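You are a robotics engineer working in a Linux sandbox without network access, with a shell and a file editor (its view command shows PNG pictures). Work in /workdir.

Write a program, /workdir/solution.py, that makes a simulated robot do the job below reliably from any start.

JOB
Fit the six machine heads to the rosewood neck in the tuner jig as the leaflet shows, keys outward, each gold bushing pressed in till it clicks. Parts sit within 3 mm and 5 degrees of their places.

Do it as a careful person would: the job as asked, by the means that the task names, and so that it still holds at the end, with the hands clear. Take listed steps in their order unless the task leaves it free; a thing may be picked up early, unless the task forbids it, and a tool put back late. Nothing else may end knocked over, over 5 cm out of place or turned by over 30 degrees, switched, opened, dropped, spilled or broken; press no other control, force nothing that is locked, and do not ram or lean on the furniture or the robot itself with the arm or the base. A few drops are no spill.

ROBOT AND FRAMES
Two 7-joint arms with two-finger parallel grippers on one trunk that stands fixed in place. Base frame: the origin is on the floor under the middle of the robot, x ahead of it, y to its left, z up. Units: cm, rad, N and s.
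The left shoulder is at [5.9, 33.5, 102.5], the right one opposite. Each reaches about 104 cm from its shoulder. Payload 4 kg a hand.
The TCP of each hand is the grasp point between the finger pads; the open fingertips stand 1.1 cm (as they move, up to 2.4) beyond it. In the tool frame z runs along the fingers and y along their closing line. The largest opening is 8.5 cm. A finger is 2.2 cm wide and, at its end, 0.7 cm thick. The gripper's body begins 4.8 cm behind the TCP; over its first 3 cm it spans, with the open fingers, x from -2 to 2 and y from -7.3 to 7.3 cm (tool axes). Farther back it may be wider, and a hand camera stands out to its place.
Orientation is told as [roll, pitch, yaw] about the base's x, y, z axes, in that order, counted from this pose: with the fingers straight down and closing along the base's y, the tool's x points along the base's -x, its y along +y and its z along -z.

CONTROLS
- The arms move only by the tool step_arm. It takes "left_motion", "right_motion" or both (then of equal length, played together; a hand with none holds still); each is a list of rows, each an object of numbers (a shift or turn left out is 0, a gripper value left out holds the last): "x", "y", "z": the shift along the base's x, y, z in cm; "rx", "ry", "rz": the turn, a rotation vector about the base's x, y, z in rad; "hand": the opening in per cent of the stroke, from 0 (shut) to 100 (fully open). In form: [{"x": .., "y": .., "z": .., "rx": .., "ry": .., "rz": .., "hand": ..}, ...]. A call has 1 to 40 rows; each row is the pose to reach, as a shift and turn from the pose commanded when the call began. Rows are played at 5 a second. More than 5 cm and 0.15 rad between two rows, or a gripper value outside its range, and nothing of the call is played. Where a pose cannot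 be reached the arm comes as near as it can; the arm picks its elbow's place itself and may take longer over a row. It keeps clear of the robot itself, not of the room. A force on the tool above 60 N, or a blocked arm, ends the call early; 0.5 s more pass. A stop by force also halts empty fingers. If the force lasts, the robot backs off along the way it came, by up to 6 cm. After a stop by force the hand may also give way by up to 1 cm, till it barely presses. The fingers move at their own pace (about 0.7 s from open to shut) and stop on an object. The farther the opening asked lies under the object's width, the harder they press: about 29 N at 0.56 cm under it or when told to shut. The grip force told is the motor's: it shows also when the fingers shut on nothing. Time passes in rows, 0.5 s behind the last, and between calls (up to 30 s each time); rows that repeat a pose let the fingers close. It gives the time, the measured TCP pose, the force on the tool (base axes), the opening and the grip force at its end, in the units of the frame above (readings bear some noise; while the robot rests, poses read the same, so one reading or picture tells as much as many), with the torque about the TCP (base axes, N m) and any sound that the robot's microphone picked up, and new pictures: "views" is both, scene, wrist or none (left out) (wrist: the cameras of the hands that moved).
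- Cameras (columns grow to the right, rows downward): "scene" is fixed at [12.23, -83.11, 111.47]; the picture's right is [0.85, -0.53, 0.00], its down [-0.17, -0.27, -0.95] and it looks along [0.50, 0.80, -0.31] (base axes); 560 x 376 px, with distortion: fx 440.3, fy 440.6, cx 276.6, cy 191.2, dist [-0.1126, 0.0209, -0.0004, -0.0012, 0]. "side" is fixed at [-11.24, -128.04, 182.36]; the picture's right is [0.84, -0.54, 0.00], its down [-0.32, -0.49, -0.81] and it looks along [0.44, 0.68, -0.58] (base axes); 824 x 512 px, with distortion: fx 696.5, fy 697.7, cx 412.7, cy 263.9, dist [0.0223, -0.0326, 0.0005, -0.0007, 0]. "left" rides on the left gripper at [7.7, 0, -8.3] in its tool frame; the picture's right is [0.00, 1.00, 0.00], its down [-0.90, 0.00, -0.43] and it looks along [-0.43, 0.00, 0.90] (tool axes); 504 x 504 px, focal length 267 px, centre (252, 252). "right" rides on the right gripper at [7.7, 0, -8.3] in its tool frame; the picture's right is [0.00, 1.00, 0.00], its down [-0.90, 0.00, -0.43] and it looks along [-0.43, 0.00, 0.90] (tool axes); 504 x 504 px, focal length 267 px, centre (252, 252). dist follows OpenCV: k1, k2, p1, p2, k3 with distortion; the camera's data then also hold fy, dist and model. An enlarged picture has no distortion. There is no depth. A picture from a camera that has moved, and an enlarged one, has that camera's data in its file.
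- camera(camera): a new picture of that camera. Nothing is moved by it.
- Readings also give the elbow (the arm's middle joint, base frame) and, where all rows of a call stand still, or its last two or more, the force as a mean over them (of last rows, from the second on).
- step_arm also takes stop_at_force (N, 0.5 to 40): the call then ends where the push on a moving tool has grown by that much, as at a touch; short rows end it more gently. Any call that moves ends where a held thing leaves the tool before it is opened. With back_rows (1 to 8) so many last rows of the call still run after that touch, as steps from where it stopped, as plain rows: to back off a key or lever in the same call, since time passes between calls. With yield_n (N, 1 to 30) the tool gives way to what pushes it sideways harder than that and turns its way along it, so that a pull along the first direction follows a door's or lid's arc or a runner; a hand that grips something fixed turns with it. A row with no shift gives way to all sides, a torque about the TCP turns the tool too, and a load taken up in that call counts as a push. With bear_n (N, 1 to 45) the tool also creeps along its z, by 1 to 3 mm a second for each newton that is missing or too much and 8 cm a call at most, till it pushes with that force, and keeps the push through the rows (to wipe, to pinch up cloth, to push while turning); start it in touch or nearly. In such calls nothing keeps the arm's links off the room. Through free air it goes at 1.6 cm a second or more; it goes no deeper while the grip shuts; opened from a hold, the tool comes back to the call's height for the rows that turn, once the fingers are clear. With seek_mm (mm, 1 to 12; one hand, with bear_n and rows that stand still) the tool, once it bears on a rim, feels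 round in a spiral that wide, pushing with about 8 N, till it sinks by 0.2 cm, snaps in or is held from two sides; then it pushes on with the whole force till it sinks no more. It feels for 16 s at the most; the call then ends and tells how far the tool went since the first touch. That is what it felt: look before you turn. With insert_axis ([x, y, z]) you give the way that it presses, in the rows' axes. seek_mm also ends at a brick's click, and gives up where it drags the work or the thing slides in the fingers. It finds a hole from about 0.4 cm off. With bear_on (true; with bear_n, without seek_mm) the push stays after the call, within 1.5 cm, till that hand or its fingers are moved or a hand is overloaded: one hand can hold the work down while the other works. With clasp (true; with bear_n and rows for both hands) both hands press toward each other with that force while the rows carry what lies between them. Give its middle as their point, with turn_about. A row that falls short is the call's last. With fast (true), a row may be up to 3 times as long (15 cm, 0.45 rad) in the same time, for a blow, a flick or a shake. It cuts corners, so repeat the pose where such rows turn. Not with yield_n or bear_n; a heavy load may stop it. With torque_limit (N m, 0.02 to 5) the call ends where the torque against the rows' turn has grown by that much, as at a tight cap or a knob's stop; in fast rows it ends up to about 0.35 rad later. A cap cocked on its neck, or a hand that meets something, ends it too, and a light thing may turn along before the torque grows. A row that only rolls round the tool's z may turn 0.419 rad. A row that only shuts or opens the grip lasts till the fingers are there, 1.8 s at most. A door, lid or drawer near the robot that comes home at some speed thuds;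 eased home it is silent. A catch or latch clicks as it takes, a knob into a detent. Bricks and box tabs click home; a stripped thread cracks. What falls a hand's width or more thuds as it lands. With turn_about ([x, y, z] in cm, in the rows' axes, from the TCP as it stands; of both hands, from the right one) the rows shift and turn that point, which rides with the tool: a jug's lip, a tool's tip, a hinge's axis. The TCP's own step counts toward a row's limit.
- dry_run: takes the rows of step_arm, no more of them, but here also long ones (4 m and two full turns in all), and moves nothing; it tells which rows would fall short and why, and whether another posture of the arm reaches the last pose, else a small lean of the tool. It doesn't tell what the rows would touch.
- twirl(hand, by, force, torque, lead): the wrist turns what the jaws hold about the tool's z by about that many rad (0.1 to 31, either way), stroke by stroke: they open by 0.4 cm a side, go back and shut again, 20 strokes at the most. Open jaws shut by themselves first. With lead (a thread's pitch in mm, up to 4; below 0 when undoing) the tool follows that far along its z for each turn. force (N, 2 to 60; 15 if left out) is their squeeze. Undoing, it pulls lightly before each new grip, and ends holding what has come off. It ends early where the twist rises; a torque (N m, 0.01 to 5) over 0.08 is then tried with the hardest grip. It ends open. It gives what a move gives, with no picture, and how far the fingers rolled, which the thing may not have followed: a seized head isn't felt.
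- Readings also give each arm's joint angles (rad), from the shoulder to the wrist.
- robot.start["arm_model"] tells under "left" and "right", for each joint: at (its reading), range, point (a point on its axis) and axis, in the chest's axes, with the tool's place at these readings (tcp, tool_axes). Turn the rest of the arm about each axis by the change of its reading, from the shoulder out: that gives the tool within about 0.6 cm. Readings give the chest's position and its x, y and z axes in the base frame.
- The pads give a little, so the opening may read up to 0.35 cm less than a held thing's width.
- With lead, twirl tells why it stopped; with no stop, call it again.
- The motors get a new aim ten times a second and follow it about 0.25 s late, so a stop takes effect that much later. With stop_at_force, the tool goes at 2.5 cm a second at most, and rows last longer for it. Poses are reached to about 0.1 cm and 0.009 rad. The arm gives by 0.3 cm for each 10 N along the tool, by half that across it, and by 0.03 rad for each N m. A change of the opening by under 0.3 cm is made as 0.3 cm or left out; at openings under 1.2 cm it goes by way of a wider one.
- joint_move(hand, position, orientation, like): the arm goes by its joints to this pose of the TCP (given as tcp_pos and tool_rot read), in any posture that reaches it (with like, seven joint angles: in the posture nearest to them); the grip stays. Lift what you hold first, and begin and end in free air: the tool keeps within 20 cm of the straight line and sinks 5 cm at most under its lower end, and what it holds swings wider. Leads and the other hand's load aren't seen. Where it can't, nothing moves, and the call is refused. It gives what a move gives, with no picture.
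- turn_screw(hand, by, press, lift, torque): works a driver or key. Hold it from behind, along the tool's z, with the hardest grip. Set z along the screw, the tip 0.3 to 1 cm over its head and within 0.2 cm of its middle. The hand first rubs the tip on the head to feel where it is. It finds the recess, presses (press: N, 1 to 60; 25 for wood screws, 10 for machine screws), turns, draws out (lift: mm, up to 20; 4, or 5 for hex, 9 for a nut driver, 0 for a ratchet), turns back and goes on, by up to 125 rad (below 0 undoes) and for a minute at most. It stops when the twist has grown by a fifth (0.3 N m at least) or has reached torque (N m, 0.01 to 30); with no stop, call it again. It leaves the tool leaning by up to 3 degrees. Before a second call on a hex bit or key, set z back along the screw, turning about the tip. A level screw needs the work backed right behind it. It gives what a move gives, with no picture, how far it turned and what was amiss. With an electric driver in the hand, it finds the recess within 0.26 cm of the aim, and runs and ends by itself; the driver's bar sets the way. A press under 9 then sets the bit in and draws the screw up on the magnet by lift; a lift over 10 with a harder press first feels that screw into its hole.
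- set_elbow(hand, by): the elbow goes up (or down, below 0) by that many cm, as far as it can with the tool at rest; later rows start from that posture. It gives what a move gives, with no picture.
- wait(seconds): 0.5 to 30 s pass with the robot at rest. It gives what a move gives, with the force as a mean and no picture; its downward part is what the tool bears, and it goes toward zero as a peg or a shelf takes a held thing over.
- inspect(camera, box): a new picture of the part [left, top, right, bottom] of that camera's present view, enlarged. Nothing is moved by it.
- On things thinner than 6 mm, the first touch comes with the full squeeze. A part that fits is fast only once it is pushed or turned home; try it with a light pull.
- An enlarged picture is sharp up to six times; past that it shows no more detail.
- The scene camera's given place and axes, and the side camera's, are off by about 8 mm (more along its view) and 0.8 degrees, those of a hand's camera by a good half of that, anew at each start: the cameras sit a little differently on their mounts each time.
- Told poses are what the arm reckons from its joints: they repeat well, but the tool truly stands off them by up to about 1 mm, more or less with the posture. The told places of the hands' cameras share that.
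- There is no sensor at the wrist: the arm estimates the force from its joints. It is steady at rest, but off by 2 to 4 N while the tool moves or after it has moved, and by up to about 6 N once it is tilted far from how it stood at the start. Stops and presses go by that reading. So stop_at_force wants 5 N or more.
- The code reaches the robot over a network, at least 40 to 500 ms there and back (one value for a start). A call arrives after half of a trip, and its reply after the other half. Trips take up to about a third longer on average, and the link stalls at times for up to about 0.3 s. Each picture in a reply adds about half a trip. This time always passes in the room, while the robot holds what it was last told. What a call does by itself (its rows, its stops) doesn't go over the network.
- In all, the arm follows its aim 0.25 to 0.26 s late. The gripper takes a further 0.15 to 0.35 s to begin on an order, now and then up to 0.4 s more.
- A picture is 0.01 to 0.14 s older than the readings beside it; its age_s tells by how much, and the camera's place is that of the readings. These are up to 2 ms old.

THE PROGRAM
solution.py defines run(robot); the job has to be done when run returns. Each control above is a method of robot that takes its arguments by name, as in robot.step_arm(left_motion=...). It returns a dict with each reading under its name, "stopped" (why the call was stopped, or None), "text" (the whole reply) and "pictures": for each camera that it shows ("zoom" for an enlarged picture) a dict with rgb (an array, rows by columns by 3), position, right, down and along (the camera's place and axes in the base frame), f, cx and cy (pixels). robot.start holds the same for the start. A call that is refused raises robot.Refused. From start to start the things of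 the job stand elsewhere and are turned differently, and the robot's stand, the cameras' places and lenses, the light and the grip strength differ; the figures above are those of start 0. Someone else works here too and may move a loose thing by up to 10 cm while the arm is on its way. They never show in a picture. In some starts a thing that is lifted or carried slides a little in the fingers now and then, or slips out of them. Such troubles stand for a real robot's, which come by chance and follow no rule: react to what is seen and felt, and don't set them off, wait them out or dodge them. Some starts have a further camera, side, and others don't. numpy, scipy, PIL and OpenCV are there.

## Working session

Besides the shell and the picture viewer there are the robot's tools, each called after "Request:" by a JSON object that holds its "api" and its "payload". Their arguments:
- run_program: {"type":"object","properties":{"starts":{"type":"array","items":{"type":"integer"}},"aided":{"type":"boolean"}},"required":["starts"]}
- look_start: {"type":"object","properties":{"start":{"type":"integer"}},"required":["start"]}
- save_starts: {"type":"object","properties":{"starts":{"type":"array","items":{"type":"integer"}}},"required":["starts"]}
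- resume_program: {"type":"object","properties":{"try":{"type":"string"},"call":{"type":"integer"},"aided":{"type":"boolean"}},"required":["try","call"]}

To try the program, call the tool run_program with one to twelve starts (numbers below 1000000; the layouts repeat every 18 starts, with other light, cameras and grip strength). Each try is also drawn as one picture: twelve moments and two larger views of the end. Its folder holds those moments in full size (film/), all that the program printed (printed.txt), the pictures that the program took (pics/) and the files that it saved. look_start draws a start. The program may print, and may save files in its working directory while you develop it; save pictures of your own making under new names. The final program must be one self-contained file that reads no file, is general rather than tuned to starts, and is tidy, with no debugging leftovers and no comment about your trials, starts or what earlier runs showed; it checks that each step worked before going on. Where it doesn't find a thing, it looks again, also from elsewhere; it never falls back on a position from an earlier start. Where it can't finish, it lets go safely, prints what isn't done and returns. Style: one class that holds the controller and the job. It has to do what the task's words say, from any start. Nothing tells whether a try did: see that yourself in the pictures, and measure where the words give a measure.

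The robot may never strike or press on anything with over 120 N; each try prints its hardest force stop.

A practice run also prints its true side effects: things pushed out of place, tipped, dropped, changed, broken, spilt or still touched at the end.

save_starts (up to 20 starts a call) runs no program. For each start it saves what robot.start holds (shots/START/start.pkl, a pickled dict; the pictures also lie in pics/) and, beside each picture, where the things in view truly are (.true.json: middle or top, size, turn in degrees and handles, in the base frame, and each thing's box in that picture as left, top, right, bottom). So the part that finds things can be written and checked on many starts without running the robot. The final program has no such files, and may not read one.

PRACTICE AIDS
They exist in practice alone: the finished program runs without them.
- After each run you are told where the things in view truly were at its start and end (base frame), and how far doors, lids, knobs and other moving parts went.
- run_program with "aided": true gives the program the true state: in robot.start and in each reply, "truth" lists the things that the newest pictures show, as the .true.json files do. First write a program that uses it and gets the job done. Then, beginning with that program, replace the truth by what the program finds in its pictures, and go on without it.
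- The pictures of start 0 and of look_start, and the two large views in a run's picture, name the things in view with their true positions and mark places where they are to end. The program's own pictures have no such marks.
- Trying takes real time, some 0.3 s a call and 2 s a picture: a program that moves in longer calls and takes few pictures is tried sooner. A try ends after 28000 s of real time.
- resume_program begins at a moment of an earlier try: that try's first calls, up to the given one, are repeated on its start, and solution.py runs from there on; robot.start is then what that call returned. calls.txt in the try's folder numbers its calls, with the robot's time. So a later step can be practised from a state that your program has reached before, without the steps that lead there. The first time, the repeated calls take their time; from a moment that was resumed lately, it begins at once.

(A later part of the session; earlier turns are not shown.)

```bash
cd /workdir && cat src/c_planning.py
```

```text
# ---------------------------------------------------------------- planning

MAP_CORNER, MAP_CELL, MAP_SHAPE = np.array([10.0, -80.0]), 0.1, (1600, 1100)


def map_cells(points):
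    return (points[..., :2] - MAP_CORNER) / MAP_CELL


def height_map(things, floor):
    """The height of what stands on the table, cell by cell."""
    heights = np.full(MAP_SHAPE, floor, np.float32)
    hulls = [place(pose, corners_of(solid)) for thing, pose in things for solid in thing["solids"]]
    for hull in sorted(hulls, key=lambda points: points[:, 2].max()):
        outline = cv2.convexHull(map_cells(hull).astype(np.int32))
        cv2.fillConvexPoly(heights, outline, max(float(hull[:, 2].max()), floor))
    return heights


def widened(heights, margin):
    size = 2 * round(margin / MAP_CELL) + 1
    return cv2.dilate(heights, cv2.getStructuringElement(cv2.MORPH_ELLIPSE, (size, size)))


def headroom(heights, points):
    """How high the lowest of each set of points is over the map."""
    return (points[..., 2] - sample(heights, map_cells(points), cv2.INTER_NEAREST)).min(-1)


def gripper_skin(width, opening):
    """Points on the gripper, whose fingers sweep from this opening to that width."""
    solids = np.vstack([gripper_solids(width)[:2], gripper_solids(opening)])
    points = []
    for index, solid in enumerate(solids):
        margin, spacing = (0, 0.8) if index < 6 else (0.25, 1.6)
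        half = solid[3:6] + margin
        axes = [np.linspace(-1, 1, int(2 * size / spacing) + 2) for size in half]
        grid = np.array(list(itertools.product(*axes)))
        points.append(solid[:3] + grid[np.abs(grid).max(1) == 1] * half)
    return np.vstack(points)


def strain(hand, tools):
    """How awkward these poses are for the arm; infinite where it cannot take them."""
    reach = np.linalg.norm(wrists_of(tools) - SHOULDER[hand], axis=-1)
    twist = np.abs(twist_of(hand, tools))
    cost = (0.25 * np.maximum(reach - 70, 0) + 0.04 * np.maximum(45 - reach, 0) + (twist / 2.4) ** 4
            + 4 * np.clip(1 - bend_of(hand, tools) / 0.6, 0, 1.1) ** 2)
    return np.where((reach > 28) & (reach < 72.3) & (twist < 150 * DEG), cost, np.inf)


def lean_of(tools):
    return np.arctan2(tools[..., 2, 0], -tools[..., 2, 2])


def posture_cost(tools):
    """The strain of these poses of the left hand, and how far they are from upright."""
    lean, roll = lean_of(tools), np.abs(tools[..., 2, 1])
    cost = strain(LEFT, tools) + ((lean - 0.2) / 0.9) ** 4 + (roll / 0.25) ** 2
    return np.where((lean > -50 * DEG) & (lean < 68 * DEG) & (roll < 0.42), cost, np.inf)


def opening_for(thing):
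    return thing["width"] + 1.2


# Shifts of the fingers in the plane of their pads, from where the middle of their end is at the
# middle of the stretch to be held.
GRIP_SHIFTS = np.array([frame((across, 0, deeper)) for across in np.arange(-0.9, 1.0, 0.15)
                        for deeper in np.arange(-0.1, 1.15, 0.1)])


def looseness(thing, grips):
    """How poorly these grips hold the part; infinite where they miss it."""
    tip = tip_reach(thing["width"])
    line = np.linspace(*thing["span"], 9)[:, None] * UP
    local = (line - grips[:, None, :3, 3]) @ grips[:, :3, :3]
    bite = np.minimum(1.1 - np.abs(local[..., 0]), tip - local[..., 2])
    firm = np.clip(bite / 0.5, 0, 1).mean(1)
    cost = 4 * (1 - firm) + 15 * np.maximum(0.3 - firm, 0)
    return np.where(bite.max(1) > 0.28, cost, np.inf)


def crowding(tools, skin, maps):
    """How near the gripper comes to the things around; infinite where it would touch them."""
    points = skin @ tools[:, :3, :3].transpose(0, 2, 1) + tools[:, None, :3, 3]
    tight, loose = (headroom(heights, points) for heights in maps)
    cost = 4 * np.maximum(0.3 - tight, 0) + np.clip(0.1 - loose, 0, 1)
    return np.where(tight > 0.08, cost, np.inf)


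def basic_grips(thing):
    """The tool's poses in the part's frame, and what each costs.

    A head is best held so that the fingers do not hide its key from the camera.
    """
    middle, tip = np.mean(thing["span"]) * UP, tip_reach(thing["width"]) * UP
    headings = np.arange(0, 360, 15) * DEG if thing is HEAD else [0.0]
    grips = np.array([with_point_at(tool_pose((0, 0, 0), heading, lean), tip, middle)
                      for heading in headings for lean in np.arange(-165, 180, 7.5) * DEG])
    key = np.einsum("nij,ni->nj", grips[:, :3, :3], KEY - grips[:, :3, 3])
    return grips, (thing is HEAD) * np.clip(-0.8 * key[:, 0], 0, 3)


def grip_options(thing, pose, targets, heights, near):
    """Ways to take the part from its pose to one of the (pose, cost) targets, the best first.

    Each is a cost, the part's pose (a bushing's with any spin), the grip and the target's index.
    """
    spins = [0.0] if thing is HEAD else np.arange(0, 360, 10) * DEG
    starts = np.array([pose @ flat((0, 0, 0), spin) for spin in spins])
    ends = np.array([target for target, _ in targets])
    grips, grip_costs = basic_grips(thing)
    start_costs = posture_cost(starts[:, None] @ grips) + grip_costs
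    end_costs = (posture_cost(ends[:, None] @ grips) + np.array([[cost] for _, cost in targets])
                 + ((lean_of(ends[:, None] @ grips) - 0.3) / 0.9) ** 2)
    skin = gripper_skin(thing["width"], opening_for(thing))
    with_part = np.maximum(heights, height_map([(thing["other"], pose)], 0))
    start_maps, end_maps = ((widened(each, 0.2), near) for each in (with_part, heights))

    def easiest(poses, costs, shifted, maps):
        """For each shift of the grip, the least cost among these poses and which one has it."""
        totals = np.full((len(poses), len(shifted)), np.inf)
        for index in np.argsort(costs)[:60]:
            if costs[index] < totals.min() + 0.3:
                totals[index] = costs[index] + crowding(poses[index] @ shifted, skin, maps)
        return totals.min(0), totals.argmin(0)

    bounds, options = start_costs.min(0) + end_costs.min(0), []
    for grip in np.argsort(bounds):
        if bounds[grip] >= min([option[0] for option in options], default=np.inf) + 1:
            break
        shifted = grips[grip] @ GRIP_SHIFTS
        shifted = shifted[np.isfinite(looseness(thing, shifted))]
        if len(shifted):
            taking, start = easiest(starts, start_costs[:, grip], shifted, start_maps)
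            leaving, end = easiest(ends, end_costs[:, grip], shifted, end_maps)
            totals = looseness(thing, shifted) + taking + leaving
            best = np.argmin(totals)
            options.append((totals[best], starts[start[best]], shifted[best], end[best]))
    return sorted((each for each in options if each[0] < np.inf), key=lambda each: each[0])


def pinches_at(turn, cloud, cell=0.15):
    """Where fingers with these axes can close on the cloud: their end's middle, width and cost.

    A pinch holds if, well within the pads, the cloud is as thick as all that the fingers meet.
    """
    local = (cloud - cloud.mean(0)) @ turn
    corner = local.min(0) - 1.0
    columns, _, rows = ((local - corner) / cell).astype(int).T
    highs, lows = np.full((2, rows.max() + 8, columns.max() + 8), -np.inf)
    np.maximum.at(highs, (rows, columns), local[:, 1])
    np.maximum.at(lows, (rows, columns), -local[:, 1])

    def within_pads(values, inset):
        values = np.maximum.accumulate(maximum_filter1d(values, 15 - 2 * inset, axis=1), axis=0)
        return np.pad(values, ((inset + 2, 1), (0, 0)), "edge")[1:len(values) + 1]

    high, low = within_pads(highs, -1), within_pads(lows, -1)
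    rows, columns = np.nonzero((high + low > 0.5) & (high + low < 3.2))
    high, low = high[rows, columns], low[rows, columns]
    wobbles = np.array([high + low - within_pads(highs + lows, inset)[rows, columns]
                        for inset in (1, 2, 4)])
    ends = np.c_[corner[0] + (columns + 0.5) * cell, (high - low) / 2, corner[2] + rows * cell]
    holds = (wobbles[0] < 0.25) & (columns % 2 == 0)
    return (cloud.mean(0) + ends[holds] @ turn.T, (high + low)[holds],
            2 * np.minimum(wobbles[:, holds], 0.4).sum(0))


def pinch_options(thing, pose, heights, near):
    """Ways to pinch the part wherever there is room: (cost, tool's pose, width), the best first."""
    grid = np.mgrid[-1.2:4.2:0.1, -1.2:1.2:0.1, 0:4.2:0.1].reshape(3, -1).T
    cloud = place(pose, grid[np.abs(depth_in(thing["solids"], grid) + 0.06) < 0.07])
    turns = np.array([tool_pose(pose[:3, 3] + 2 * UP, heading, lean) @ frame(turn=(roll, 0, 0))
                      for heading, lean, roll in DEG * np.array(list(itertools.product(
                          range(0, 360, 10), range(-20, 41, 10), range(-20, 21, 10))))])
    skin, maps = gripper_skin(0.5, 1.1), (widened(heights, 0.1), near)
    strains, options = posture_cost(turns), []
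    for index in np.argsort(strains):
        if strains[index] >= min([option[0] for option in options], default=np.inf):
            break
        turn = turns[index][:3, :3]
        ends, widths, costs = pinches_at(turn, cloud)
        if len(ends):
            tools = np.array([posed(turn, tip_reach(width) * UP, end)
                              for end, width in zip(ends, widths)])
            skins = skin + np.sign(skin) * (0, 0.5, 0) * (widths[:, None, None] - 0.5)
            costs = costs + 0.4 * widths + posture_cost(tools) + crowding(tools, skins, maps)
            options.append((costs.min(), tools[np.argmin(costs)], widths[np.argmin(costs)]))
    return sorted((each for each in options if each[0] < np.inf), key=lambda each: each[0])


def drag_options(thing, pose, heights, near):
    """Ways to draw the part along under a corner of the shut fingers: (cost, first and last pose)."""
    hull = hull_of(thing, pose)
    top = hull[hull[:, 2] > hull[:, 2].max() - 0.15].mean(0)
    skin, maps = gripper_skin(0, 0), (widened(heights, 0.1), near)
    options = []
    for angle in np.arange(0, 360, 15) * DEG:
        way = flat((0, 0, 0), angle)[:3, 0]
        passed = hull + np.arange(0.5, 3.1, 0.5)[:, None, None] * way
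        blocked = sample(heights, map_cells(passed), cv2.INTER_NEAREST) - passed[..., 2]
        firsts = np.array([with_corner_at(tool_pose(top, heading, lean), 0, top - 0.3 * way)
                           for heading in np.arange(0, 360, 15) * DEG
                           for lean in np.array([-25, -12, 12, 25]) * DEG])
        lasts = frame(2.5 * way) @ firsts
        costs = (100 * np.maximum(blocked, 0).mean() + posture_cost(firsts)
                 + crowding(firsts, skin, maps) + crowding(lasts, skin, maps))
        options.append((costs.min(), firsts[np.argmin(costs)], lasts[np.argmin(costs)]))
    return sorted((each for each in options if each[0] < np.inf), key=lambda each: each[0])


def resting(thing, attitude_pose, spot):
    """The part in this attitude with its middle over the spot, just touching its level."""
    pose = with_point_at(attitude_pose, thing["middle"], spot)
    return raised(pose, spot[2] - hull_of(thing, pose)[:, 2].min())


def rests(thing, attitude_pose, spot, cost_of):
    """The (pose, cost) of the part at the spot in this attitude at any yaw, set down or let drop."""
    turns = [flat(spot, yaw) @ attitude_pose for yaw in np.arange(0, 360, 20) * DEG]
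    return [(raised(resting(thing, turn, spot), drop), cost_of(turn) + 4 * drop)
            for turn in turns for drop in (0, 0.25)]


def upright_rests(thing, spot, place_pose):
    """Ways to stand the part at the spot; a head is best left turned as in its place."""
    return rests(thing, np.eye(4), spot,
                 lambda turn: (thing is HEAD) * (1 - turn[:3, 0] @ place_pose[:3, 0]))


def lying_rests(thing, pose, spot):
    """Ways to lay the part at the spot; it is best left lying across the arm's direction."""
    tilts, outward = np.array([90, 105]) * DEG, flat(spot, bearing(LEFT, spot))[:3, 0]
    if thing is BUSHING:
        turns = [frame(turn=(0, side * tilt, 0)) for tilt in tilts for side in (1, -1)]
    else:
        axis = unit(swing_of(unit(pose[:3, 2] + (1e-3, 0, 0))))
        turns = [frame(turn=axis * (tilt - tilt_of(pose))) @ pose for tilt in tilts]

    def cost_of(turn):
        return 2 * abs(turn[:3, 2] @ outward) - 3 * min(turn[2, 2], 0)

    return [rest for turn in turns for rest in rests(thing, turn, spot, cost_of)]


def viewpoints(point, offsets, twists=(0, -0.8, 0.8, -1.6, 1.6), height=19.0):
    """Easy poses for the left camera to see the point from, near these offsets from over it.

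    The offsets count out along the arm's direction and to its left, the twists from it.
    """
    heading = bearing(LEFT, point)
    choices = list(itertools.product(range(-12, 20), twists))
    tools = np.array([[looking(place(flat(point, heading), (out - back, side, height)), point,
                               heading + twist) for out, side in offsets]
                      for back, twist in choices])
    return tools[np.argmin(strain(LEFT, tools).max(1) + np.square(choices) @ (0.04, 0.05))]


def overhead(point, height):
    """An easy pose for the left camera over the point, with the hand away from the right one."""
    return viewpoints(point, [(0, 0)], [-np.pi / 2 - bearing(LEFT, point)], height)[0]
```

```bash
cd /workdir && sed -n 1,380p src/d_job.py
```

```text
# ---------------------------------------------------------------- the job

PARKED = {LEFT: tool_pose((55, 30, 105), 0, 0.3), RIGHT: tool_pose((38, -42, 105), 120 * DEG, 0)}
HOME_JOINTS = [0.0, 0.3, 0.0, 1.7, 0.0, 0.9, 0.0]

ON_NECK = BODY_HEIGHT + HEADSTOCK - SLEEVE
ALL_SEATS = set(range(len(SEATS)))


class TunerFitter:
    """Holds what is known of the scene and works through the leaflet.

    A step that finds something amiss raises RuntimeError; the loop above it then frees the hands,
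    looks afresh and goes on from what it sees.
    """

    def __init__(self, robot):
        self.robot = robot
        self.reading = dict(robot.start)
        self.aim = {hand: self.tool(hand) for hand in (LEFT, RIGHT)}
        self.mount, self.lens = np.eye(4), None
        self.table = self.jig = self.neck = self.neck_home = self.board = None
        self.loose = []
        self.held = self.neck_in_hand = None
        self.seated, self.pressed, self.neck_laid = set(), set(), False
        self.surveys = self.detours = 0
        self.just_surveyed = self.neck_moved = self.finished = False

    # ------------------------------------------------------------ moving

    def tool(self, hand):
        turn = Rotation.from_euler("xyz", self.reading[hand + "_tool_rot"]).as_rotvec()
        return frame(self.reading[hand + "_tcp_pos"], turn) @ FINGERS_DOWN

    def opening(self, hand):
        return self.reading[hand + "_opening"]

    def move(self, hand, goals, opening=None, step=4.0, touch=None, bearing_on=False):
        """Go through the goals, at most till the force grows by touch. Tells if they were reached.

        Rows count from the last commanded pose, which is not told. It is kept in self.aim and
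        corrected by the readings whenever the hand is free.
        """
        path = path_through(hand, [self.aim[hand], *goals], step) + goals[-1:]
        limit = {} if touch is None else {"stop_at_force": touch}
        while path:
            count = 40 if np.linalg.norm(turn_between(path[0], path[:20][-1])) < 1 else 20
            part, path = path[:count], path[count:]
            rows = rows_along(self.aim[hand], part, opening)
            reply = self.robot.step_arm(**{hand + "_motion": rows}, **limit)
            self.reading.update(reply)
            self.aim[hand] = part[-1]
            log("move", hand, part[-1][:3, 3], self.tool(hand)[:3, 3] - part[-1][:3, 3], turn_between(part[-1], self.tool(hand)) / DEG, self.reading[hand + "_contact_force"], self.opening(hand), (reply["stopped"] or "")[:90], [line for line in reply["text"].split("\n") if "reach" in line or "heard" in line])  #DBG
            if reply["stopped"] or "out of reach" in reply["text"]:
                self.aim[hand] = self.tool(hand)
                return False
        if not bearing_on:
            aim, tool = self.aim[hand], self.tool(hand)
            share = 1.0 if distance(aim, tool) > 0.22 else 0.25
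            aim = turned(aim, share * turn_between(aim, tool), aim[:3, 3])
            self.aim[hand] = frame(share * (tool[:3, 3] - aim[:3, 3])) @ aim
        return True

    def route(self, start, goal):
        """Up, across above all that stands on the table, and down to the goal."""
        level = self.table + 11
        lifted = [raised(pose, level - pose[2, 3]) for pose in (start, goal) if pose[2, 3] < level]
        return lifted + [goal]

    def travel(self, hand, goal, opening=None):
        step = 2.5 if self.held else 4.0
        if not self.move(hand, self.route(self.aim[hand], goal), opening, step):
            raise RuntimeError(f"the {hand} hand was stopped on its way")

    def shift(self, hand, goal, opening=None, step=1.0):
        """A short straight move near the work."""
        if not self.move(hand, [goal], opening, step, touch=12):
            raise RuntimeError(f"the {hand} hand met something")

    def lower(self, hand, goals, touch):
        """Go gently down through the goals; gives how far above the last the hand was held up."""
        self.move(hand, goals, step=0.25, touch=touch, bearing_on=True)
        return self.tool(hand)[2, 3] - goals[-1][2, 3]

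    def set_opening(self, hand, opening):
        rows = rows_along(self.aim[hand], [self.aim[hand]] * 3, opening)
        self.reading.update(self.robot.step_arm(**{hand + "_motion": rows}))
        log("grip", hand, opening, self.opening(hand), self.reading["stopped"], self.reading[hand + "_contact_force"], [line for line in self.reading["text"].split("\n") if "heard" in line])  #DBG
        return self.opening(hand)

    def in_reach(self, hand, goals):
        path = path_through(hand, [self.aim[hand], *goals], 40, 0.5)[:40]
        reply = self.robot.dry_run(**{hand + "_motion": rows_along(self.aim[hand], path)})
        log("dry", reply["text"][:200])  #DBG
        return "fall short" not in reply["text"]

    def park(self, hand):
        """Take the hand aside, and the left arm into a posture with room to turn either way."""
        aim = self.aim[hand]
        if aim[2, 3] < 97:
            inward = 0.1 * (SHOULDER[hand] - aim[:3, 3])
            self.move(hand, [raised(aim, 5), frame((*inward[:2], 98 - aim[2, 3])) @ aim])
        turn = Rotation.from_matrix((PARKED[hand] @ FINGERS_DOWN)[:3, :3]).as_euler("xyz")
        like = HOME_JOINTS if hand == LEFT else list(self.reading["right_joint angles"])
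        self.reading.update(self.robot.joint_move(
            hand=hand, position=PARKED[hand][:3, 3].tolist(), orientation=turn.tolist(), like=like))
        self.aim[hand] = self.tool(hand)
        log("park", hand, self.aim[hand][:3, 3], self.reading[hand + "_joint angles"])  #DBG

    def unwind(self):
        """If the left wrist has flipped over, bring it back by way of the parking place."""
        if not self.held and abs(self.reading["left_joint angles"][4]) > 1.6:
            self.park(LEFT)

    # ------------------------------------------------------------ looking

    def look(self, point=None, half=5.0):
        """The left camera's view, enlarged to half a width round the point if there is one."""
        tool = self.tool(LEFT)
        if point is None:
            reply = self.robot.camera(camera=LEFT)
            picture = reply["pictures"][LEFT]
        else:
            whole = {**self.lens, "camera": tool @ self.lens["in_tool"] @ self.mount}
            size = int(np.clip(half / pixel_size(whole, point), 42, whole["centre"].min()))
            u, v = np.clip(pixels_of(whole, point), size, 2 * whole["centre"] - size).astype(int)
            box = [int(u - size), int(v - size), int(u + size), int(v + size)]
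            reply = self.robot.inspect(camera=LEFT, box=box)
            picture = reply["pictures"]["zoom"]
        view = make_view(picture, self.mount, tool, self.opening(LEFT))
        truth(reply, point)  #DBG
        if point is None:
            self.lens = {"f": view["f"], "centre": view["centre"],
                         "in_tool": inverse(tool) @ view["told"]}
        return view

    def look_from(self, tool, point=None, half=5.0):
        self.unwind()
        self.travel(LEFT, tool, None if self.held else STROKE)
        return self.without_held(self.look(point, half))

    def look_round(self, point, half=5.0):
        """Three close views of a point, all from the side that is away from the clutter."""
        point = np.array([point[0], point[1], max(point[2], self.table + 2)])
        aside = np.clip(self.board[1, 3] + 2 - point[1], -6, 0)
        offsets = [(2, aside + 5.5), (-5, aside), (2, aside - 5.5)]
        return [self.look_from(tool, point, half) for tool in viewpoints(point, offsets)]

    def without_held(self, view):
        if not self.held:
            return view
        thing, in_tool = self.held
        return hiding(view, [(thing["solids"], view["tool"] @ in_tool)], 0.3)

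    def find_jig(self):
        """Find the plate, or the headstock on it, from high up; look from other places if need be."""
        look, rise = (NECK_LOOK, BODY_HEIGHT) if self.neck_laid else (JIG_LOOK, 0)
        levels = np.arange(68, 84.0) if self.jig is None else [self.jig[2, 3] + rise]
        for x, height in ((62, 112), (68, 114), (56, 108)):
            views = []
            for y in (25, 5, -12):
                eye = np.array([x + 0.15 * min(y, 0), y, height])
                self.move(LEFT, [raised(self.aim[LEFT], max(90 - self.aim[LEFT][2, 3], 0)),
                                 looking(eye, eye - UP, -np.pi / 2)])
                views.append(self.without_held(self.look()))
            pose, score = find_flat(look, views, (68, 0), 28, levels, np.arange(-30, 31, 5) * DEG)
            log("jig", pose[:3, 3], score)  #DBG
            if score > 0.5:
                self.jig = raised(pose, -rise)
                self.table = self.jig[2, 3] - JIG_BASE
                return
        raise RuntimeError("the jig was not found")

    def calibrate(self):
        """Find how the left camera truly sits, from views of the plate all round."""
        self.find_jig()
        middle = self.jig[:3, 3]
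        tools = [viewpoints(middle, [(out, side)], [twist])[0] for twist, out, side in (
            (-2.2, 0, 0), (-1.1, -7, 0), (0, 0, 11), (0, 0, -11), (0.9, -6, 0), (1.9, 0, 0))]
        mount, jig, error = calibrated([self.look_from(tool, middle, 9.5) for tool in tools],
                                       self.jig)
        log("calibrated", mount[:3, 3], turn_between(np.eye(4), mount) / DEG, jig[:3, 3], yaw_of(jig) / DEG, error)  #DBG
        if error > 0.06:
            raise RuntimeError("the views of the jig do not agree")
        self.mount, self.jig, self.table = mount, jig, jig[2, 3] - JIG_BASE

    def head_place(self, seat):
        return self.jig @ HEAD_PLACES[seat]

    def bushing_place(self, seat):
        return raised(self.head_place(seat), ON_NECK)

    def refit_jig(self, views, reach=0.4):
        """Measure the plate, or the heads in it, in these views. Tells whether it was found."""
        if self.neck_laid:
            jig, share = fit(KEYS_AND_TIPS, self.jig, views, reach, SLIDING)
            self.neck = raised(jig, BODY_HEIGHT)
        else:
            covers = [(HEAD["solids"], self.head_place(seat)) for seat in self.seated]
            views = [hiding(view, covers, 0.1) for view in views]
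            jig, share = fit(JIG, self.jig, views, reach, SLIDING)
        log("refit jig", jig[:3, 3] - self.jig[:3, 3], yaw_of(jig) / DEG, share)  #DBG
        if share > 0.5:
            self.jig = jig
        return share > 0.5

    def locate_jig(self):
        """Measure the plate from close by, and search for it if it has been moved."""
        for _ in range(3):
            views = self.look_round(self.jig[:3, 3], 9.0)
            if self.refit_jig(views, 0.8):
                return views
            self.find_jig()
        raise RuntimeError("the jig was not found again")

    def survey(self):
        """Look over the work area, from other places each time, and find what lies there."""
        x, y = self.jig[:2, 3] + np.array([(-7, -1), (-4, -9), (-10, -5)])[self.surveys % 3]
        self.surveys, self.just_surveyed = self.surveys + 1, True
        spots = [np.array([x + 4 * (-1) ** index, y + 7.5 * index, self.table]) for index in range(7)]
        views = [self.look_from(overhead(spot, 28)) for spot in spots]
        yaws = np.arange(-30, 31, 3) * DEG
        board, _ = find_flat(BOARD_LOOK, views, (x, y + 27), 22, [self.table + BOARD_HEIGHT], yaws)
        self.board, _ = fit(BOARD, board, views, 0.5, SLIDING)
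        covers = [(HEAD["solids"], self.head_place(seat)) for seat in self.seated]
        middle, span = (x, y + 16), (24, 32)
        self.loose = []
        if not self.neck_laid:
            self.find_neck(views)
        covers.append((NECK["solids"], self.neck))
        if self.seated != ALL_SEATS:
            heads = heads_in([hiding(view, covers, 0.25) for view in views], middle, span,
                             self.table, len(ALL_SEATS - self.seated))
            poses = [pose for pose, share in heads if share > 0.4]
            poses.sort(key=lambda pose: (distance(pose, self.jig) > 9, tilt_of(pose) > 15 * DEG))
            self.loose = [(HEAD, pose) for pose in poses]
            log("heads", [(place(pose, HEAD["middle"]).round(1), round(tilt_of(pose) / DEG), round(share, 2)) for pose, share in heads])  #DBG
            covers += [(HEAD["solids"], pose) for _, pose in self.loose]
        if self.neck_laid and self.surveys % 2:
            covers = [(POST["solids"], self.head_place(seat)) for seat in self.seated]
        covers += [(BUSHING["solids"], self.bushing_place(seat)) for seat in self.pressed]
        found = landmarks(BUSHING, [hiding(view, covers, 0.25) for view in views], middle, span,
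                          self.table, len(ALL_SEATS - self.pressed) + 2 * self.neck_laid)
        log("bushings", [(spot.round(1), round(score, 2)) for spot, score in found], "board", self.board[:3, 3], "neck", self.neck[:3, 3])  #DBG
        self.loose += [(BUSHING, flat(spot - 1.3 * UP, 0)) for spot, _ in found]

    def find_neck(self, views):
        """Find the headstock, on the table or on the jig."""
        levels = self.table + np.array([0, 1.4, 2.7, 4.1, 5.5])
        neck, score = find_flat(NECK_LOOK, views, self.jig[:2, 3] - (12, 0), 20, levels,
                                np.arange(-39, 40, 3) * DEG)
        on_table = neck[2, 3] < self.table + 2 and distance(neck, self.jig) > 11
        if on_table:
            neck = raised(neck, self.table - neck[2, 3])
        self.neck, share = fit(NECK, neck, views, 0.6,
                               SLIDING if on_table else (1, 1, 1, 0.05, 0.1, 0.1))
        log("found neck", self.neck[:3, 3], turn_between(np.eye(4), self.neck) / DEG, score, share)  #DBG
        if self.neck_home is None:
            self.neck_home = self.neck

    def examine(self, thing, pose):
        """The exact pose of the part that is expected here, from close views; None if it is not."""
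        middle = place(pose, thing["middle"])
        views = self.look_round(middle, 5.5 if thing is HEAD else 4.0)
        if thing is HEAD:
            found = [fit(HEAD, pose, views, 0.5)]
            if found[0][1] < 0.75:
                covers = [(HEAD["solids"], self.head_place(seat)) for seat in self.seated]
                covers += [(other["solids"], at) for other, at in self.loose]
                views = [hiding(view, covers, 0.1) for view in views]
                found += heads_in(views, middle, 4.0, self.table, 1)
        else:
            found = [bushing_at(views, spot, self.table)
                     for spot, _ in landmarks(BUSHING, views, middle, 1.5, self.table, 1)]
        pose, share = best_of(thing, found, self.table)
        log("examined", thing["name"], pose[:3, 3], tilt_of(pose) / DEG, yaw_of(pose) / DEG, share)  #DBG
        if share < 0.58:
            return None
        if tilt_of(pose) < 3 * DEG:
            pose = levelled(pose)
        gaps = np.array([self.table, self.board[2, 3]]) - hull_of(thing, pose)[:, 2].min()
        return raised(pose, gaps[np.abs(gaps) < 0.25].sum())

    def examine_held(self):
        """Measure how the held part sits in the fingers, in which it may have slid."""
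        thing, in_tool = self.held
        if abs(self.opening(LEFT) - thing["width"]) > 0.3:
            raise RuntimeError(f"the {thing['name']} has left the fingers")
        pose, pivot = self.tool(LEFT) @ in_tool, np.mean(thing["span"]) * UP
        view = self.look(place(pose, thing["middle"]), 5.0)
        closing = view["tool"][:3, 1]
        across = unit(np.cross(closing, pose[:3, 2]))
        axes = np.c_[across, closing, np.cross(across, closing)]
        found = (pose, 0.0)
        for reach in (0.15, 0.4, 1.0):
            further = fit(thing, pose, [view], reach, IN_FINGERS, pivot, axes)
            found = further if further[1] > found[1] + 0.07 else found
        log("held", place(inverse(view["tool"]), place(found[0], pivot)), place(found[0], pivot) - place(pose, pivot), turn_between(pose, found[0]) / DEG, found[1])  #DBG
        if found[1] < 0.4:
            raise RuntimeError(f"the {thing['name']} sits badly in the fingers")
        self.held = (thing, inverse(view["tool"]) @ found[0])
        return found[0]

    # ------------------------------------------------------------ handling the small parts

    def scene(self):
        things = [(JIG, self.jig), (NECK, self.neck), (BOARD, self.board)] + self.loose
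        things += [(HEAD, self.head_place(seat)) for seat in self.seated]
        return things + [(BUSHING, self.bushing_place(seat)) for seat in self.pressed]

    def free_spot(self):
        """The place on the board with the most room round it, within easy reach."""
        level = self.board[2, 3]
        bare = np.abs(height_map(self.scene(), self.table) - level) < 0.05
        room = cv2.distanceTransform(bare.astype(np.uint8), cv2.DIST_L2, 5) * MAP_CELL
        spots = np.argwhere(room > 0.5)[:, ::-1] * MAP_CELL + MAP_CORNER
        liked = place(self.board, (-3, -2, 0))[:2]
        scores = np.minimum(room[room > 0.5], 6) - 0.1 * np.linalg.norm(spots - liked, axis=1)
        return np.r_[spots[np.argmax(scores)], level]

    def maps(self):
        """The heights of the things around, and of what the hand had better not come near."""
        heights = height_map(self.scene(), self.table)
        clutter = height_map([(CLUTTER, self.board)], self.table)
        return heights, np.maximum(widened(heights, 0.7), clutter)

    def can_go(self, *tools):
        self.unwind()
        stops = [self.aim[LEFT], *tools]
        return self.in_reach(LEFT, [pose for start, goal in zip(stops, stops[1:])
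                                    for pose in self.route(start, goal)])

    def plan(self, thing, pose):
        """The part's pose, a grip, where to take it, and the seat if that is its final place.

        A part that cannot go straight to its place is first stood on the board, or else laid
        there. Each such detour makes the next one less welcome. None if there is no way.
        """
        if thing is HEAD:
            seats = sorted(ALL_SEATS - self.seated)
            places = [(self.head_place(seat), 1.0 * (SEATS[seat][0] < 0)) for seat in seats]
        else:
            seat = min(self.seated - self.pressed)
            places = [(self.bushing_place(seat) @ flat(lift * UP, spin * DEG), lift)
                      for lift in (0.4, 0.8, 1.2) for spin in range(0, 360, 15)]
            seats = [seat] * len(places)
        spot, maps = self.free_spot(), self.maps()
        stages = [places, upright_rests(thing, spot, places[0][0]), lying_rests(thing, pose, spot)]
        least, best = np.inf, None
        for stage, targets in enumerate(stages):
            detour = 4 * stage * (1 + self.detours)
            options = grip_options(thing, pose, targets, *maps) if detour < least else []
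            for cost, start, grip, index in options:
                target = targets[index][0]
                log("option", stage, round(cost, 2), (start @ grip)[:3, 3], attitude(LEFT, start @ grip)[2] / DEG, lean_of(start @ grip) / DEG, "->", (target @ grip)[:3, 3], attitude(LEFT, target @ grip)[2] / DEG, lean_of(target @ grip) / DEG, looseness(thing, grip[None]), tilt_of(target) / DEG, targets[index][1])  #DBG
                if cost + detour < least and self.can_go(start @ grip, target @ grip):
                    least = cost + detour
                    best = (start, grip, target, None if stage else seats[index])
        return best

    def pick(self, thing, pose, tool, opening):
        """Check from just above that the part is still there, and shut the fingers on it."""
        lowest = place(tool, gripper_skin(0, opening))[:, 2].min()
        self.travel(LEFT, raised(tool, max(self.table + 6.2 - lowest, 2)), opening)
        view = self.look(place(pose, thing["middle"]), 4.5)
        moved, share = fit(thing, pose, [view], 0.5, (0.5, 0.5, 0.02, 0.005, 0.005, 0.05))
        log("hover", moved[:3, 3] - pose[:3, 3], share)  #DBG
        if share < 0.35:
            raise RuntimeError(f"a {thing['name']} has been moved")
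        moved = moved if share > 0.5 else pose
        pivot = np.mean(thing["span"]) * UP
        self.shift(LEFT, frame(place(moved, pivot) - place(pose, pivot)) @ tool)
        if self.set_opening(LEFT, 0) < 0.25:
            raise RuntimeError(f"the fingers did not close on a {thing['name']}")
        self.held = (thing, inverse(self.tool(LEFT)) @ moved)

    def tool_for(self, target):
        """The tool's pose that has the held part at the target."""
        return target @ inverse(self.held[1])
```

```bash
cd /workdir && sed -n 380,740p src/d_job.py; cat src/z_dev.py
```

```text
        return target @ inverse(self.held[1])

    def release(self):
        self.held = None
        self.set_opening(LEFT, self.opening(LEFT) + 1.2)
        self.move(LEFT, [raised(self.aim[LEFT], 3)], step=1.0)

    def set_down(self, target, measure=True):
        """Put the held part at rest on the board."""
        thing = self.held[0]
        self.travel(LEFT, self.tool_for(raised(target, 3)))
        if measure:
            self.examine_held()
        self.lower(LEFT, [self.tool_for(target)], 6)
        self.release()
        self.loose.insert(0, (thing, target))

    def put_aside(self):
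        """Put the held part on the board as it hangs in the fingers."""
        thing, in_tool = self.held
        pose = self.tool(LEFT) @ in_tool
        self.set_down(resting(thing, pose, self.free_spot()), measure=False)

    def dislodge(self, thing, pose):
        """Pinch a badly placed part anywhere and put it aside; failing that, drag it along."""
        maps = self.maps()
        for _, tool, width in pinch_options(thing, pose, *maps)[:8]:
            log("pinch", _, tool[:3, 3], attitude(LEFT, tool)[2] / DEG, lean_of(tool) / DEG, width)  #DBG
            if self.can_go(tool):
                self.pick(thing, pose, tool, width + 0.6)
                self.put_aside()
                return
        for _, first, last in drag_options(thing, pose, *maps):
            log("drag", _, first[:3, 3], attitude(LEFT, first)[2] / DEG, lean_of(first) / DEG, last[:3, 3])  #DBG
            if self.can_go(first, last):
                self.travel(LEFT, raised(first, 3), 0)
                self.lower(LEFT, [raised(first, -0.5)], 6)
                way = frame(last[:3, 3] - first[:3, 3])
                self.move(LEFT, [way @ self.aim[LEFT]], step=0.25, touch=12, bearing_on=True)
                self.move(LEFT, [raised(self.aim[LEFT], 3)], step=1.0)
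                self.loose.append((thing, way @ pose))
                return
        raise RuntimeError(f"there is no way to get at a {thing['name']}")

    def seat_head(self, seat):
        """Lower the held head into its pocket, and let go only when it is on the floor."""
        self.travel(LEFT, self.tool_for(raised(self.head_place(seat), 4.5)))
        for attempt in range(8):
            self.shift(LEFT, self.tool_for(raised(self.head_place(seat), 1.6)))
            self.examine_held()
            if not self.refit_jig([self.without_held(self.look(self.jig[:3, 3], 9.0))]):
                self.locate_jig()
                self.travel(LEFT, self.tool_for(raised(self.head_place(seat), 4.5)))
                continue
            target = self.head_place(seat)
            goal = self.tool_for(frame(probing(attempt)) @ target)
            short = self.lower(LEFT, [raised(goal, 0.9), raised(goal, -0.1)], 10)
            log("seat", attempt, self.tool(LEFT)[:3, 3] - goal[:3, 3])  #DBG
            if short < 0.38:
                head = self.examine_held()
                log("seated", head[:3, 3] - target[:3, 3], turn_between(target, head) / DEG)  #DBG
                if distance(head, target) < 0.35 and tilt_of(head) < 5 * DEG:
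                    self.release()
                    self.seated.add(seat)
                    return
        raise RuntimeError("a machine head does not go into its pocket")

    def thread_bushing(self, seat, target):
        """Lower the held bushing over its post, and let go only when it is well down.

        It is first held a little aside, where the camera sees both it and the post's tip.
        """
        post = self.head_place(seat)
        depth, spin = target[2, 3] - post[2, 3], yaw_of(target)

        def over(height, offset=(0, 0, 0)):
            return self.tool_for(flat(post[:3, 3] + height * UP + offset, spin))

        sight = place(over(0), CAMERA_AT) - place(post, BUSHING_TOP * UP)
        forward = flat((0, 0, 0), attitude(LEFT, over(0))[2])[:3, 0]
        aside = 2.3 * sight / sight[2] * (1, 1, 0) - 2.1 * forward
        self.travel(LEFT, over(POST_TOP + 1.8, aside))
        for attempt in range(8):
            self.shift(LEFT, over(POST_TOP + 0.9, aside))
            self.examine_held()
            view = self.look(place(post, POST_TOP * UP), 5.0)
            post = self.measure_post(self.without_held(view), seat)
            offset = probing(attempt)
            self.shift(LEFT, over(POST_TOP + 0.5, offset))
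            short = self.lower(LEFT, [over(POST_TOP - 0.6, offset)], 10)
            log("thread", attempt, short)  #DBG
            if short < 0.3:
                short = self.lower(LEFT, [over(depth, offset)], 8)
                log("threaded", short)  #DBG
                if short < 0.5:
                    self.release()
                    return
            self.move(LEFT, [over(POST_TOP + 0.7, offset)], step=1.0)
        raise RuntimeError("a bushing does not go onto its post")

    def measure_post(self, view, seat):
        """Where the head in this seat stands, by the tip of its post."""
        covers = [(BUSHING["solids"], self.bushing_place(other)) for other in self.pressed]
        start = self.head_place(seat)
        post, share = fit(POST, start, [hiding(view, covers)], 0.35,
                          (0.3, 0.3, 0.02, 0.002, 0.002, 0.002))
        log("post", post[:3, 3] - start[:3, 3], share)  #DBG
        if share < 0.4:
            raise RuntimeError("a post is not where it was")
        return post

    def press_bushing(self, seat):
        """Press the bushing on this post home, with the fingertips astride the post."""
        start = self.bushing_place(seat)
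        top = place(start, BUSHING_TOP * UP)
        heading = bearing(LEFT, top)
        tools = np.array([with_corner_at(tool_pose(top, heading, lean), 0.9, top)
                          for lean in np.arange(10, 36, 2.5) * DEG])
        tool = tools[np.argmin(strain(LEFT, tools) + lean_of(tools))]
        inward = -flat(top, heading)[:3, 0]
        self.travel(LEFT, raised(tool, 2.4), 2.6)
        for force in (28, 34, 40):
            bushing, share = fit(BUSHING, raised(start, 0.1), [self.look(top, 4.0)], 0.4, ON_POST)
            log("on post", bushing[:3, 3] - start[:3, 3], share)  #DBG
            if share < 0.5:
                raise RuntimeError("a bushing is not on its post")
            tool = with_corner_at(tool, 0.9, np.r_[bushing[:2, 3], top[2]])
            self.shift(LEFT, raised(tool, 0.6), 1.6)
            self.set_opening(LEFT, 0.9)
            self.move(LEFT, [frame(0.9 * inward - 5 * UP) @ tool], step=0.15, touch=force,
                      bearing_on=True)
            clicked = re.search(r"heard:.*(snap|click)", self.reading["text"])
            height = self.tool(LEFT)[2, 3] - tool[2, 3]
            log("press", force, bool(clicked), height, self.opening(LEFT))  #DBG
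            self.set_opening(LEFT, 2.6)
            self.move(LEFT, [raised(tool, 2.4)], step=1.0)
            if clicked or (force == 40 and abs(height) < 0.15):
                self.pressed.add(seat)
                return
        raise RuntimeError("a bushing does not click")

    def next_loose(self, thing):
        """The exact pose of the first loose part of this kind that is found again."""
        if not any(other is thing for other, _ in self.loose):
            self.survey()
        while any(other is thing for other, _ in self.loose):
            pose = self.loose.pop([other is thing for other, _ in self.loose].index(True))[1]
            pose = self.examine(thing, pose)
            if pose is not None:
                self.just_surveyed = False
                return pose
            if not self.just_surveyed:
                break
        raise RuntimeError(f"a {thing['name']} was not found where it was thought to be")

    def bring(self, thing):
        """Take the next loose part of this kind one step nearer to its place."""
        pose = self.next_loose(thing)
        plan = self.plan(thing, pose)
        if plan is None:
            self.dislodge(thing, pose)
            return
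        pose, grip, target, seat = plan
        self.pick(thing, pose, pose @ grip, opening_for(thing))
        in_tool = self.held[1]
        off_centre = place(in_tool, np.mean(thing["span"]) * UP) * (0, 1, 0)
        self.held = (thing, frame(-off_centre) @ in_tool)
        self.detours = self.detours + 1 if seat is None else 0
        if seat is None:
            self.set_down(target)
        elif thing is HEAD:
            self.seat_head(seat)
        else:
            self.thread_bushing(seat, target)
            self.press_bushing(seat)

    # ------------------------------------------------------------ handling the neck

    def measure_neck(self, view, slack, start):
        neck, share = fit(NECK, start, [view], 0.7, slack, (0, NECK_BALANCE, 0))
        log("neck", neck[:3, 3], neck[:3, 3] - start[:3, 3], turn_between(start, neck) / DEG, share)  #DBG
        if share < 0.5:
            raise RuntimeError("the neck is not where it should be")
        self.neck = neck

    def take_neck(self):
        """Grip the neck at its balance point with the right hand and lift it above the posts."""
        holes, self.neck_moved = place(self.neck, HEADSTOCK * UP), True
        self.measure_neck(self.look_from(overhead(holes, 22), holes, 9.0), SLIDING, self.neck)
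        balance = np.array([0, NECK_BALANCE, 0.4])
        grips = [with_corner_at(tool_pose(balance, np.pi / 2, lean), NECK_WIDTH,
                                balance + (0, -np.sign(lean) * 0.6, 0))
                 for lean in np.array([15, 25, 5, -15]) * DEG]
        ends = np.array([self.neck, raised(self.jig, BODY_HEIGHT)])
        grip = min(grips, key=lambda grip: max(strain(RIGHT, ends @ grip).max(), 1.0))
        self.travel(RIGHT, raised(self.neck @ grip, 5), 7.2)
        self.measure_neck(self.look(holes, 9.0), SLIDING, self.neck)
        self.shift(RIGHT, self.neck @ grip)
        if abs(self.set_opening(RIGHT, 0) - NECK_WIDTH) > 0.4:
            raise RuntimeError("the fingers did not close on the neck")
        self.neck_in_hand = inverse(self.tool(RIGHT)) @ self.neck
        rise = self.jig[2, 3] + POST_TOP + 1.5 - self.neck[2, 3]
        if not self.move(RIGHT, [raised(self.aim[RIGHT], rise)], step=1.0):
            raise RuntimeError("the neck could not be lifted")

    def put_neck_back(self):
        home = self.neck_home @ inverse(self.neck_in_hand)
        self.move(RIGHT, self.route(self.aim[RIGHT], raised(home, 2)), step=1.5)
        self.lower(RIGHT, [home], 8)
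        self.neck, self.neck_in_hand = self.neck_home, None
        self.set_opening(RIGHT, 7.2)
        self.park(RIGHT)

    def lay_neck(self):
        """Lower the neck over the six posts and into the cradle."""
        self.take_neck()
        tips = place(self.jig, POST_TOP * UP)
        if not self.refit_jig([self.look_from(overhead(tips, 20), tips, 8.5)]):
            raise RuntimeError("the jig is not where it was")

        def take_to(height, offset=(0, 0, 0), **options):
            """Move the neck to this height over the jig; gives how far above that it stays."""
            target = frame(height * UP + offset) @ self.jig
            goal = target @ inverse(self.neck_in_hand)
            self.move(RIGHT, [goal], **options)
            if abs(self.opening(RIGHT) - NECK_WIDTH) > 0.5:
                raise RuntimeError("the neck has left the fingers")
            self.measure_neck(self.look(tips, 8.5), CARRIED, self.tool(RIGHT) @ self.neck_in_hand)
            log("neck off", self.neck[:3, 3] - target[:3, 3], turn_between(target, self.neck) / DEG, self.tool(RIGHT)[2, 3] - goal[2, 3])  #DBG
            return max(self.neck[2, 3] - target[2, 3], self.tool(RIGHT)[2, 3] - goal[2, 3])

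        for attempt in range(6):
            for height in (POST_TOP + 1.5, POST_TOP + 0.6):
                take_to(height, step=1.5)
                self.neck_in_hand = inverse(self.tool(RIGHT)) @ self.neck
            if all(take_to(height, probing(attempt), step=0.3, touch=10, bearing_on=True) < 0.4
                   for height in (POST_TOP - 1.0, BODY_HEIGHT)):
                break
        else:
            raise RuntimeError("the neck does not go over the posts")
        self.neck_in_hand = None
        self.set_opening(RIGHT, 7.2)
        self.park(RIGHT)
        laid = raised(self.jig, BODY_HEIGHT)
        self.measure_neck(self.look(tips, 8.5), CARRIED, laid)
        if distance(self.neck, laid) > 0.4 or abs(yaw_of(self.neck) - yaw_of(laid)) > 1.2 * DEG:
            raise RuntimeError("the neck does not lie in its place")
        self.neck_laid = True

    # ------------------------------------------------------------ the leaflet's steps

    def check_heads(self):
        """Look which pockets hold a head as they should."""
        views = self.locate_jig()
        self.seated = set()
        for seat in ALL_SEATS:
            target = self.head_place(seat)
            head, share = fit(HEAD, target, views, 0.4)
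            turn = np.linalg.norm(turn_between(target, head))
            log("check", seat, head[:3, 3] - target[:3, 3], turn_between(target, head) / DEG, share)  #DBG
            if share > 0.55 and distance(head, target) < 0.33 and turn < 7 * DEG:
                self.seated.add(seat)

    def check_bushings(self):
        """Look which posts bear a bushing, and press those that have not clicked."""
        views = self.locate_jig()
        for seat in sorted(ALL_SEATS):
            target = self.bushing_place(seat)
            bushing, share = fit(BUSHING, target, views, 0.4, ON_POST)
            log("check", seat, bushing[:3, 3] - target[:3, 3], share)  #DBG
            if share < 0.5 or distance(bushing, target) > 0.5:
                self.pressed.discard(seat)
            elif seat not in self.pressed:
                self.press_bushing(seat)

    def free_hands(self):
        """Put down what the hands still hold, and take them up and away."""
        if self.held and self.opening(LEFT) > 0.3:
            self.put_aside()
        self.held = None
        if self.neck_in_hand is not None and self.opening(RIGHT) > NECK_WIDTH - 0.5:
            self.put_neck_back()
        self.neck_in_hand = None
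        for hand in (RIGHT, LEFT):
            if distance(self.aim[hand], PARKED[hand]) > 1:
                self.set_opening(hand, max(self.opening(hand), 1.0) + 1.4)
                self.park(hand)

    def take_stock(self):
        """See afresh how far the job has come and where the loose things lie."""
        if self.board is None:
            self.calibrate()
        elif self.neck_laid:
            self.check_bushings()
        elif self.neck_moved:
            self.survey()
            if distance(self.neck, self.jig) < 11:
                self.take_neck()
                self.put_neck_back()
            self.neck_moved = False
        if self.board is not None and not self.neck_laid:
            self.check_heads()
        if self.pressed != ALL_SEATS:
            self.survey()

    def next_step(self):
        checkpoint(self)  #DBG
        if self.seated != ALL_SEATS:
            self.bring(HEAD)
        elif not self.neck_laid:
            self.check_heads()
            if self.seated == ALL_SEATS:
                self.lay_neck()
        elif self.pressed != ALL_SEATS:
            self.bring(BUSHING)
        else:
            self.check_bushings()
            self.finished = self.pressed == ALL_SEATS

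    def work(self):
        """Take step after step, till the job is done or many in a row have brought nothing."""
        troubled, best, in_vain = True, 0, 0
        troubled = not restore(self)  #DBG
        while not self.finished and in_vain < 14:
            try:
                if troubled:
                    self.free_hands()
                    self.take_stock()
                troubled = False
                self.next_step()
            except (RuntimeError, self.robot.Refused) as trouble:
                print("Looking afresh:", trouble)
                log("TROUBLE", trouble)  #DBG
                troubled, self.detours = True, 0
            progress = len(self.seated) + self.neck_laid + len(self.pressed)
            best, in_vain = max(best, progress), 0 if progress > best else in_vain + 1
        self.free_hands()
        if self.finished:
            print("Done: six machine heads are fitted and six bushings pressed in.")
        else:
            print(f"Not done: {len(ALL_SEATS - self.seated)} machine heads are not in their pockets,",
                  f"the neck is {'laid' if self.neck_laid else 'not laid'},",
                  f"{len(ALL_SEATS - self.pressed)} bushings are not pressed in.")


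def probing(attempt):
    """No offset for the first two attempts at a fit, then small ones all round."""
    angle = 2.4 * attempt
    return 0.09 * (attempt > 1) * np.array([np.cos(angle), np.sin(angle), 0])


def run(robot):
    TunerFitter(robot).work()

import sys,os,pickle; sys.path.insert(0,'/workdir')
import rec, traceback
np.set_printoptions(precision=2,suppress=True,linewidth=250,legacy='1.25')
LOG={'f':None,'robot':None}
def log(*a):
    r=LOG['robot']
    def f(x):
        if isinstance(x,(float,np.floating)): return '%.2f'%x
        return str(x)
    print('[%d]'%r.i,*map(f,a),file=LOG['f'],flush=True)
def truth(reply,point):
    if point is None or not reply.get('truth'): return
    near=[t for t in reply['truth'] if 'centre' in t and np.linalg.norm(np.array(t['centre'])-point)<3.2]
    if near: log('   truth',[(t['name'][:6],t['centre'],t.get('tilt'),t.get('turn',t.get('yaw'))) for t in near])
def checkpoint(job):
    if not isinstance(LOG['robot'],rec.Rec): return
    st={k:v for k,v in job.__dict__.items() if k!='robot'}
    st['reading']={k:v for k,v in st['reading'].items() if k!='pictures'}
    st['loose']=[(t['name'],p) for t,p in st['loose']]
    pickle.dump(st,open('state_%d.pkl'%LOG['robot'].i,'wb')); log('CHECKPOINT',sorted(job.seated),job.neck_laid,sorted(job.pressed))
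def restore(job):
    if job.robot.start['time_s']==0: return False
    st=pickle.load(open(open('/workdir/resume.txt').read().strip(),'rb'))
    st['loose']=[({HEAD['name']:HEAD,BUSHING['name']:BUSHING}[n],p) for n,p in st['loose']]
    job.__dict__.update(st); return True
_run=run
STRESS=[0.45,0.0,12]
class Dropper(rec.Rec):
    """practice only: my own drops, to try the recovery"""
    def step_arm(s,**kw):
        job=LOG.get('job'); call=rec.Rec.__getattr__(s,'step_arm')
        hand='left' if 'left_motion' in kw else 'right'; rows=kw[hand+'_motion']
        held=job and (job.held if hand=='left' else job.neck_in_hand is not None)
        if held and len(rows)>6 and 'stop_at_force' not in kw and s.drops<STRESS[2] and s.rng.random()<STRESS[hand=='right']:
            k=int(s.rng.integers(1,len(rows))); s.drops+=1
            rows=[dict(r) for r in rows[:k+5]]
            for r in rows[k:]: r['hand']=35 if hand=='left' else 85
            r=dict(call(**{hand+'_motion':rows})); r['stopped']='the held thing left the tool (my own drop)'; r[hand+'_opening']=0.0
            return r
        return call(**kw)
_init=TunerFitter.__init__
def init(s,robot): _init(s,robot); LOG['job']=s
TunerFitter.__init__=init
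def run(robot):
    robot=Dropper(robot); robot.drops=0; robot.rng=np.random.default_rng(int(robot.start['pictures']['left']['rgb'].sum())); LOG['f']=open('log.txt','w'); LOG['robot']=robot
    open('source.py','w').write(open('/workdir/devsol.py').read())
    try: _run(robot)
    except Exception: log(traceback.format_exc()); print(traceback.format_exc()[-400:])
```

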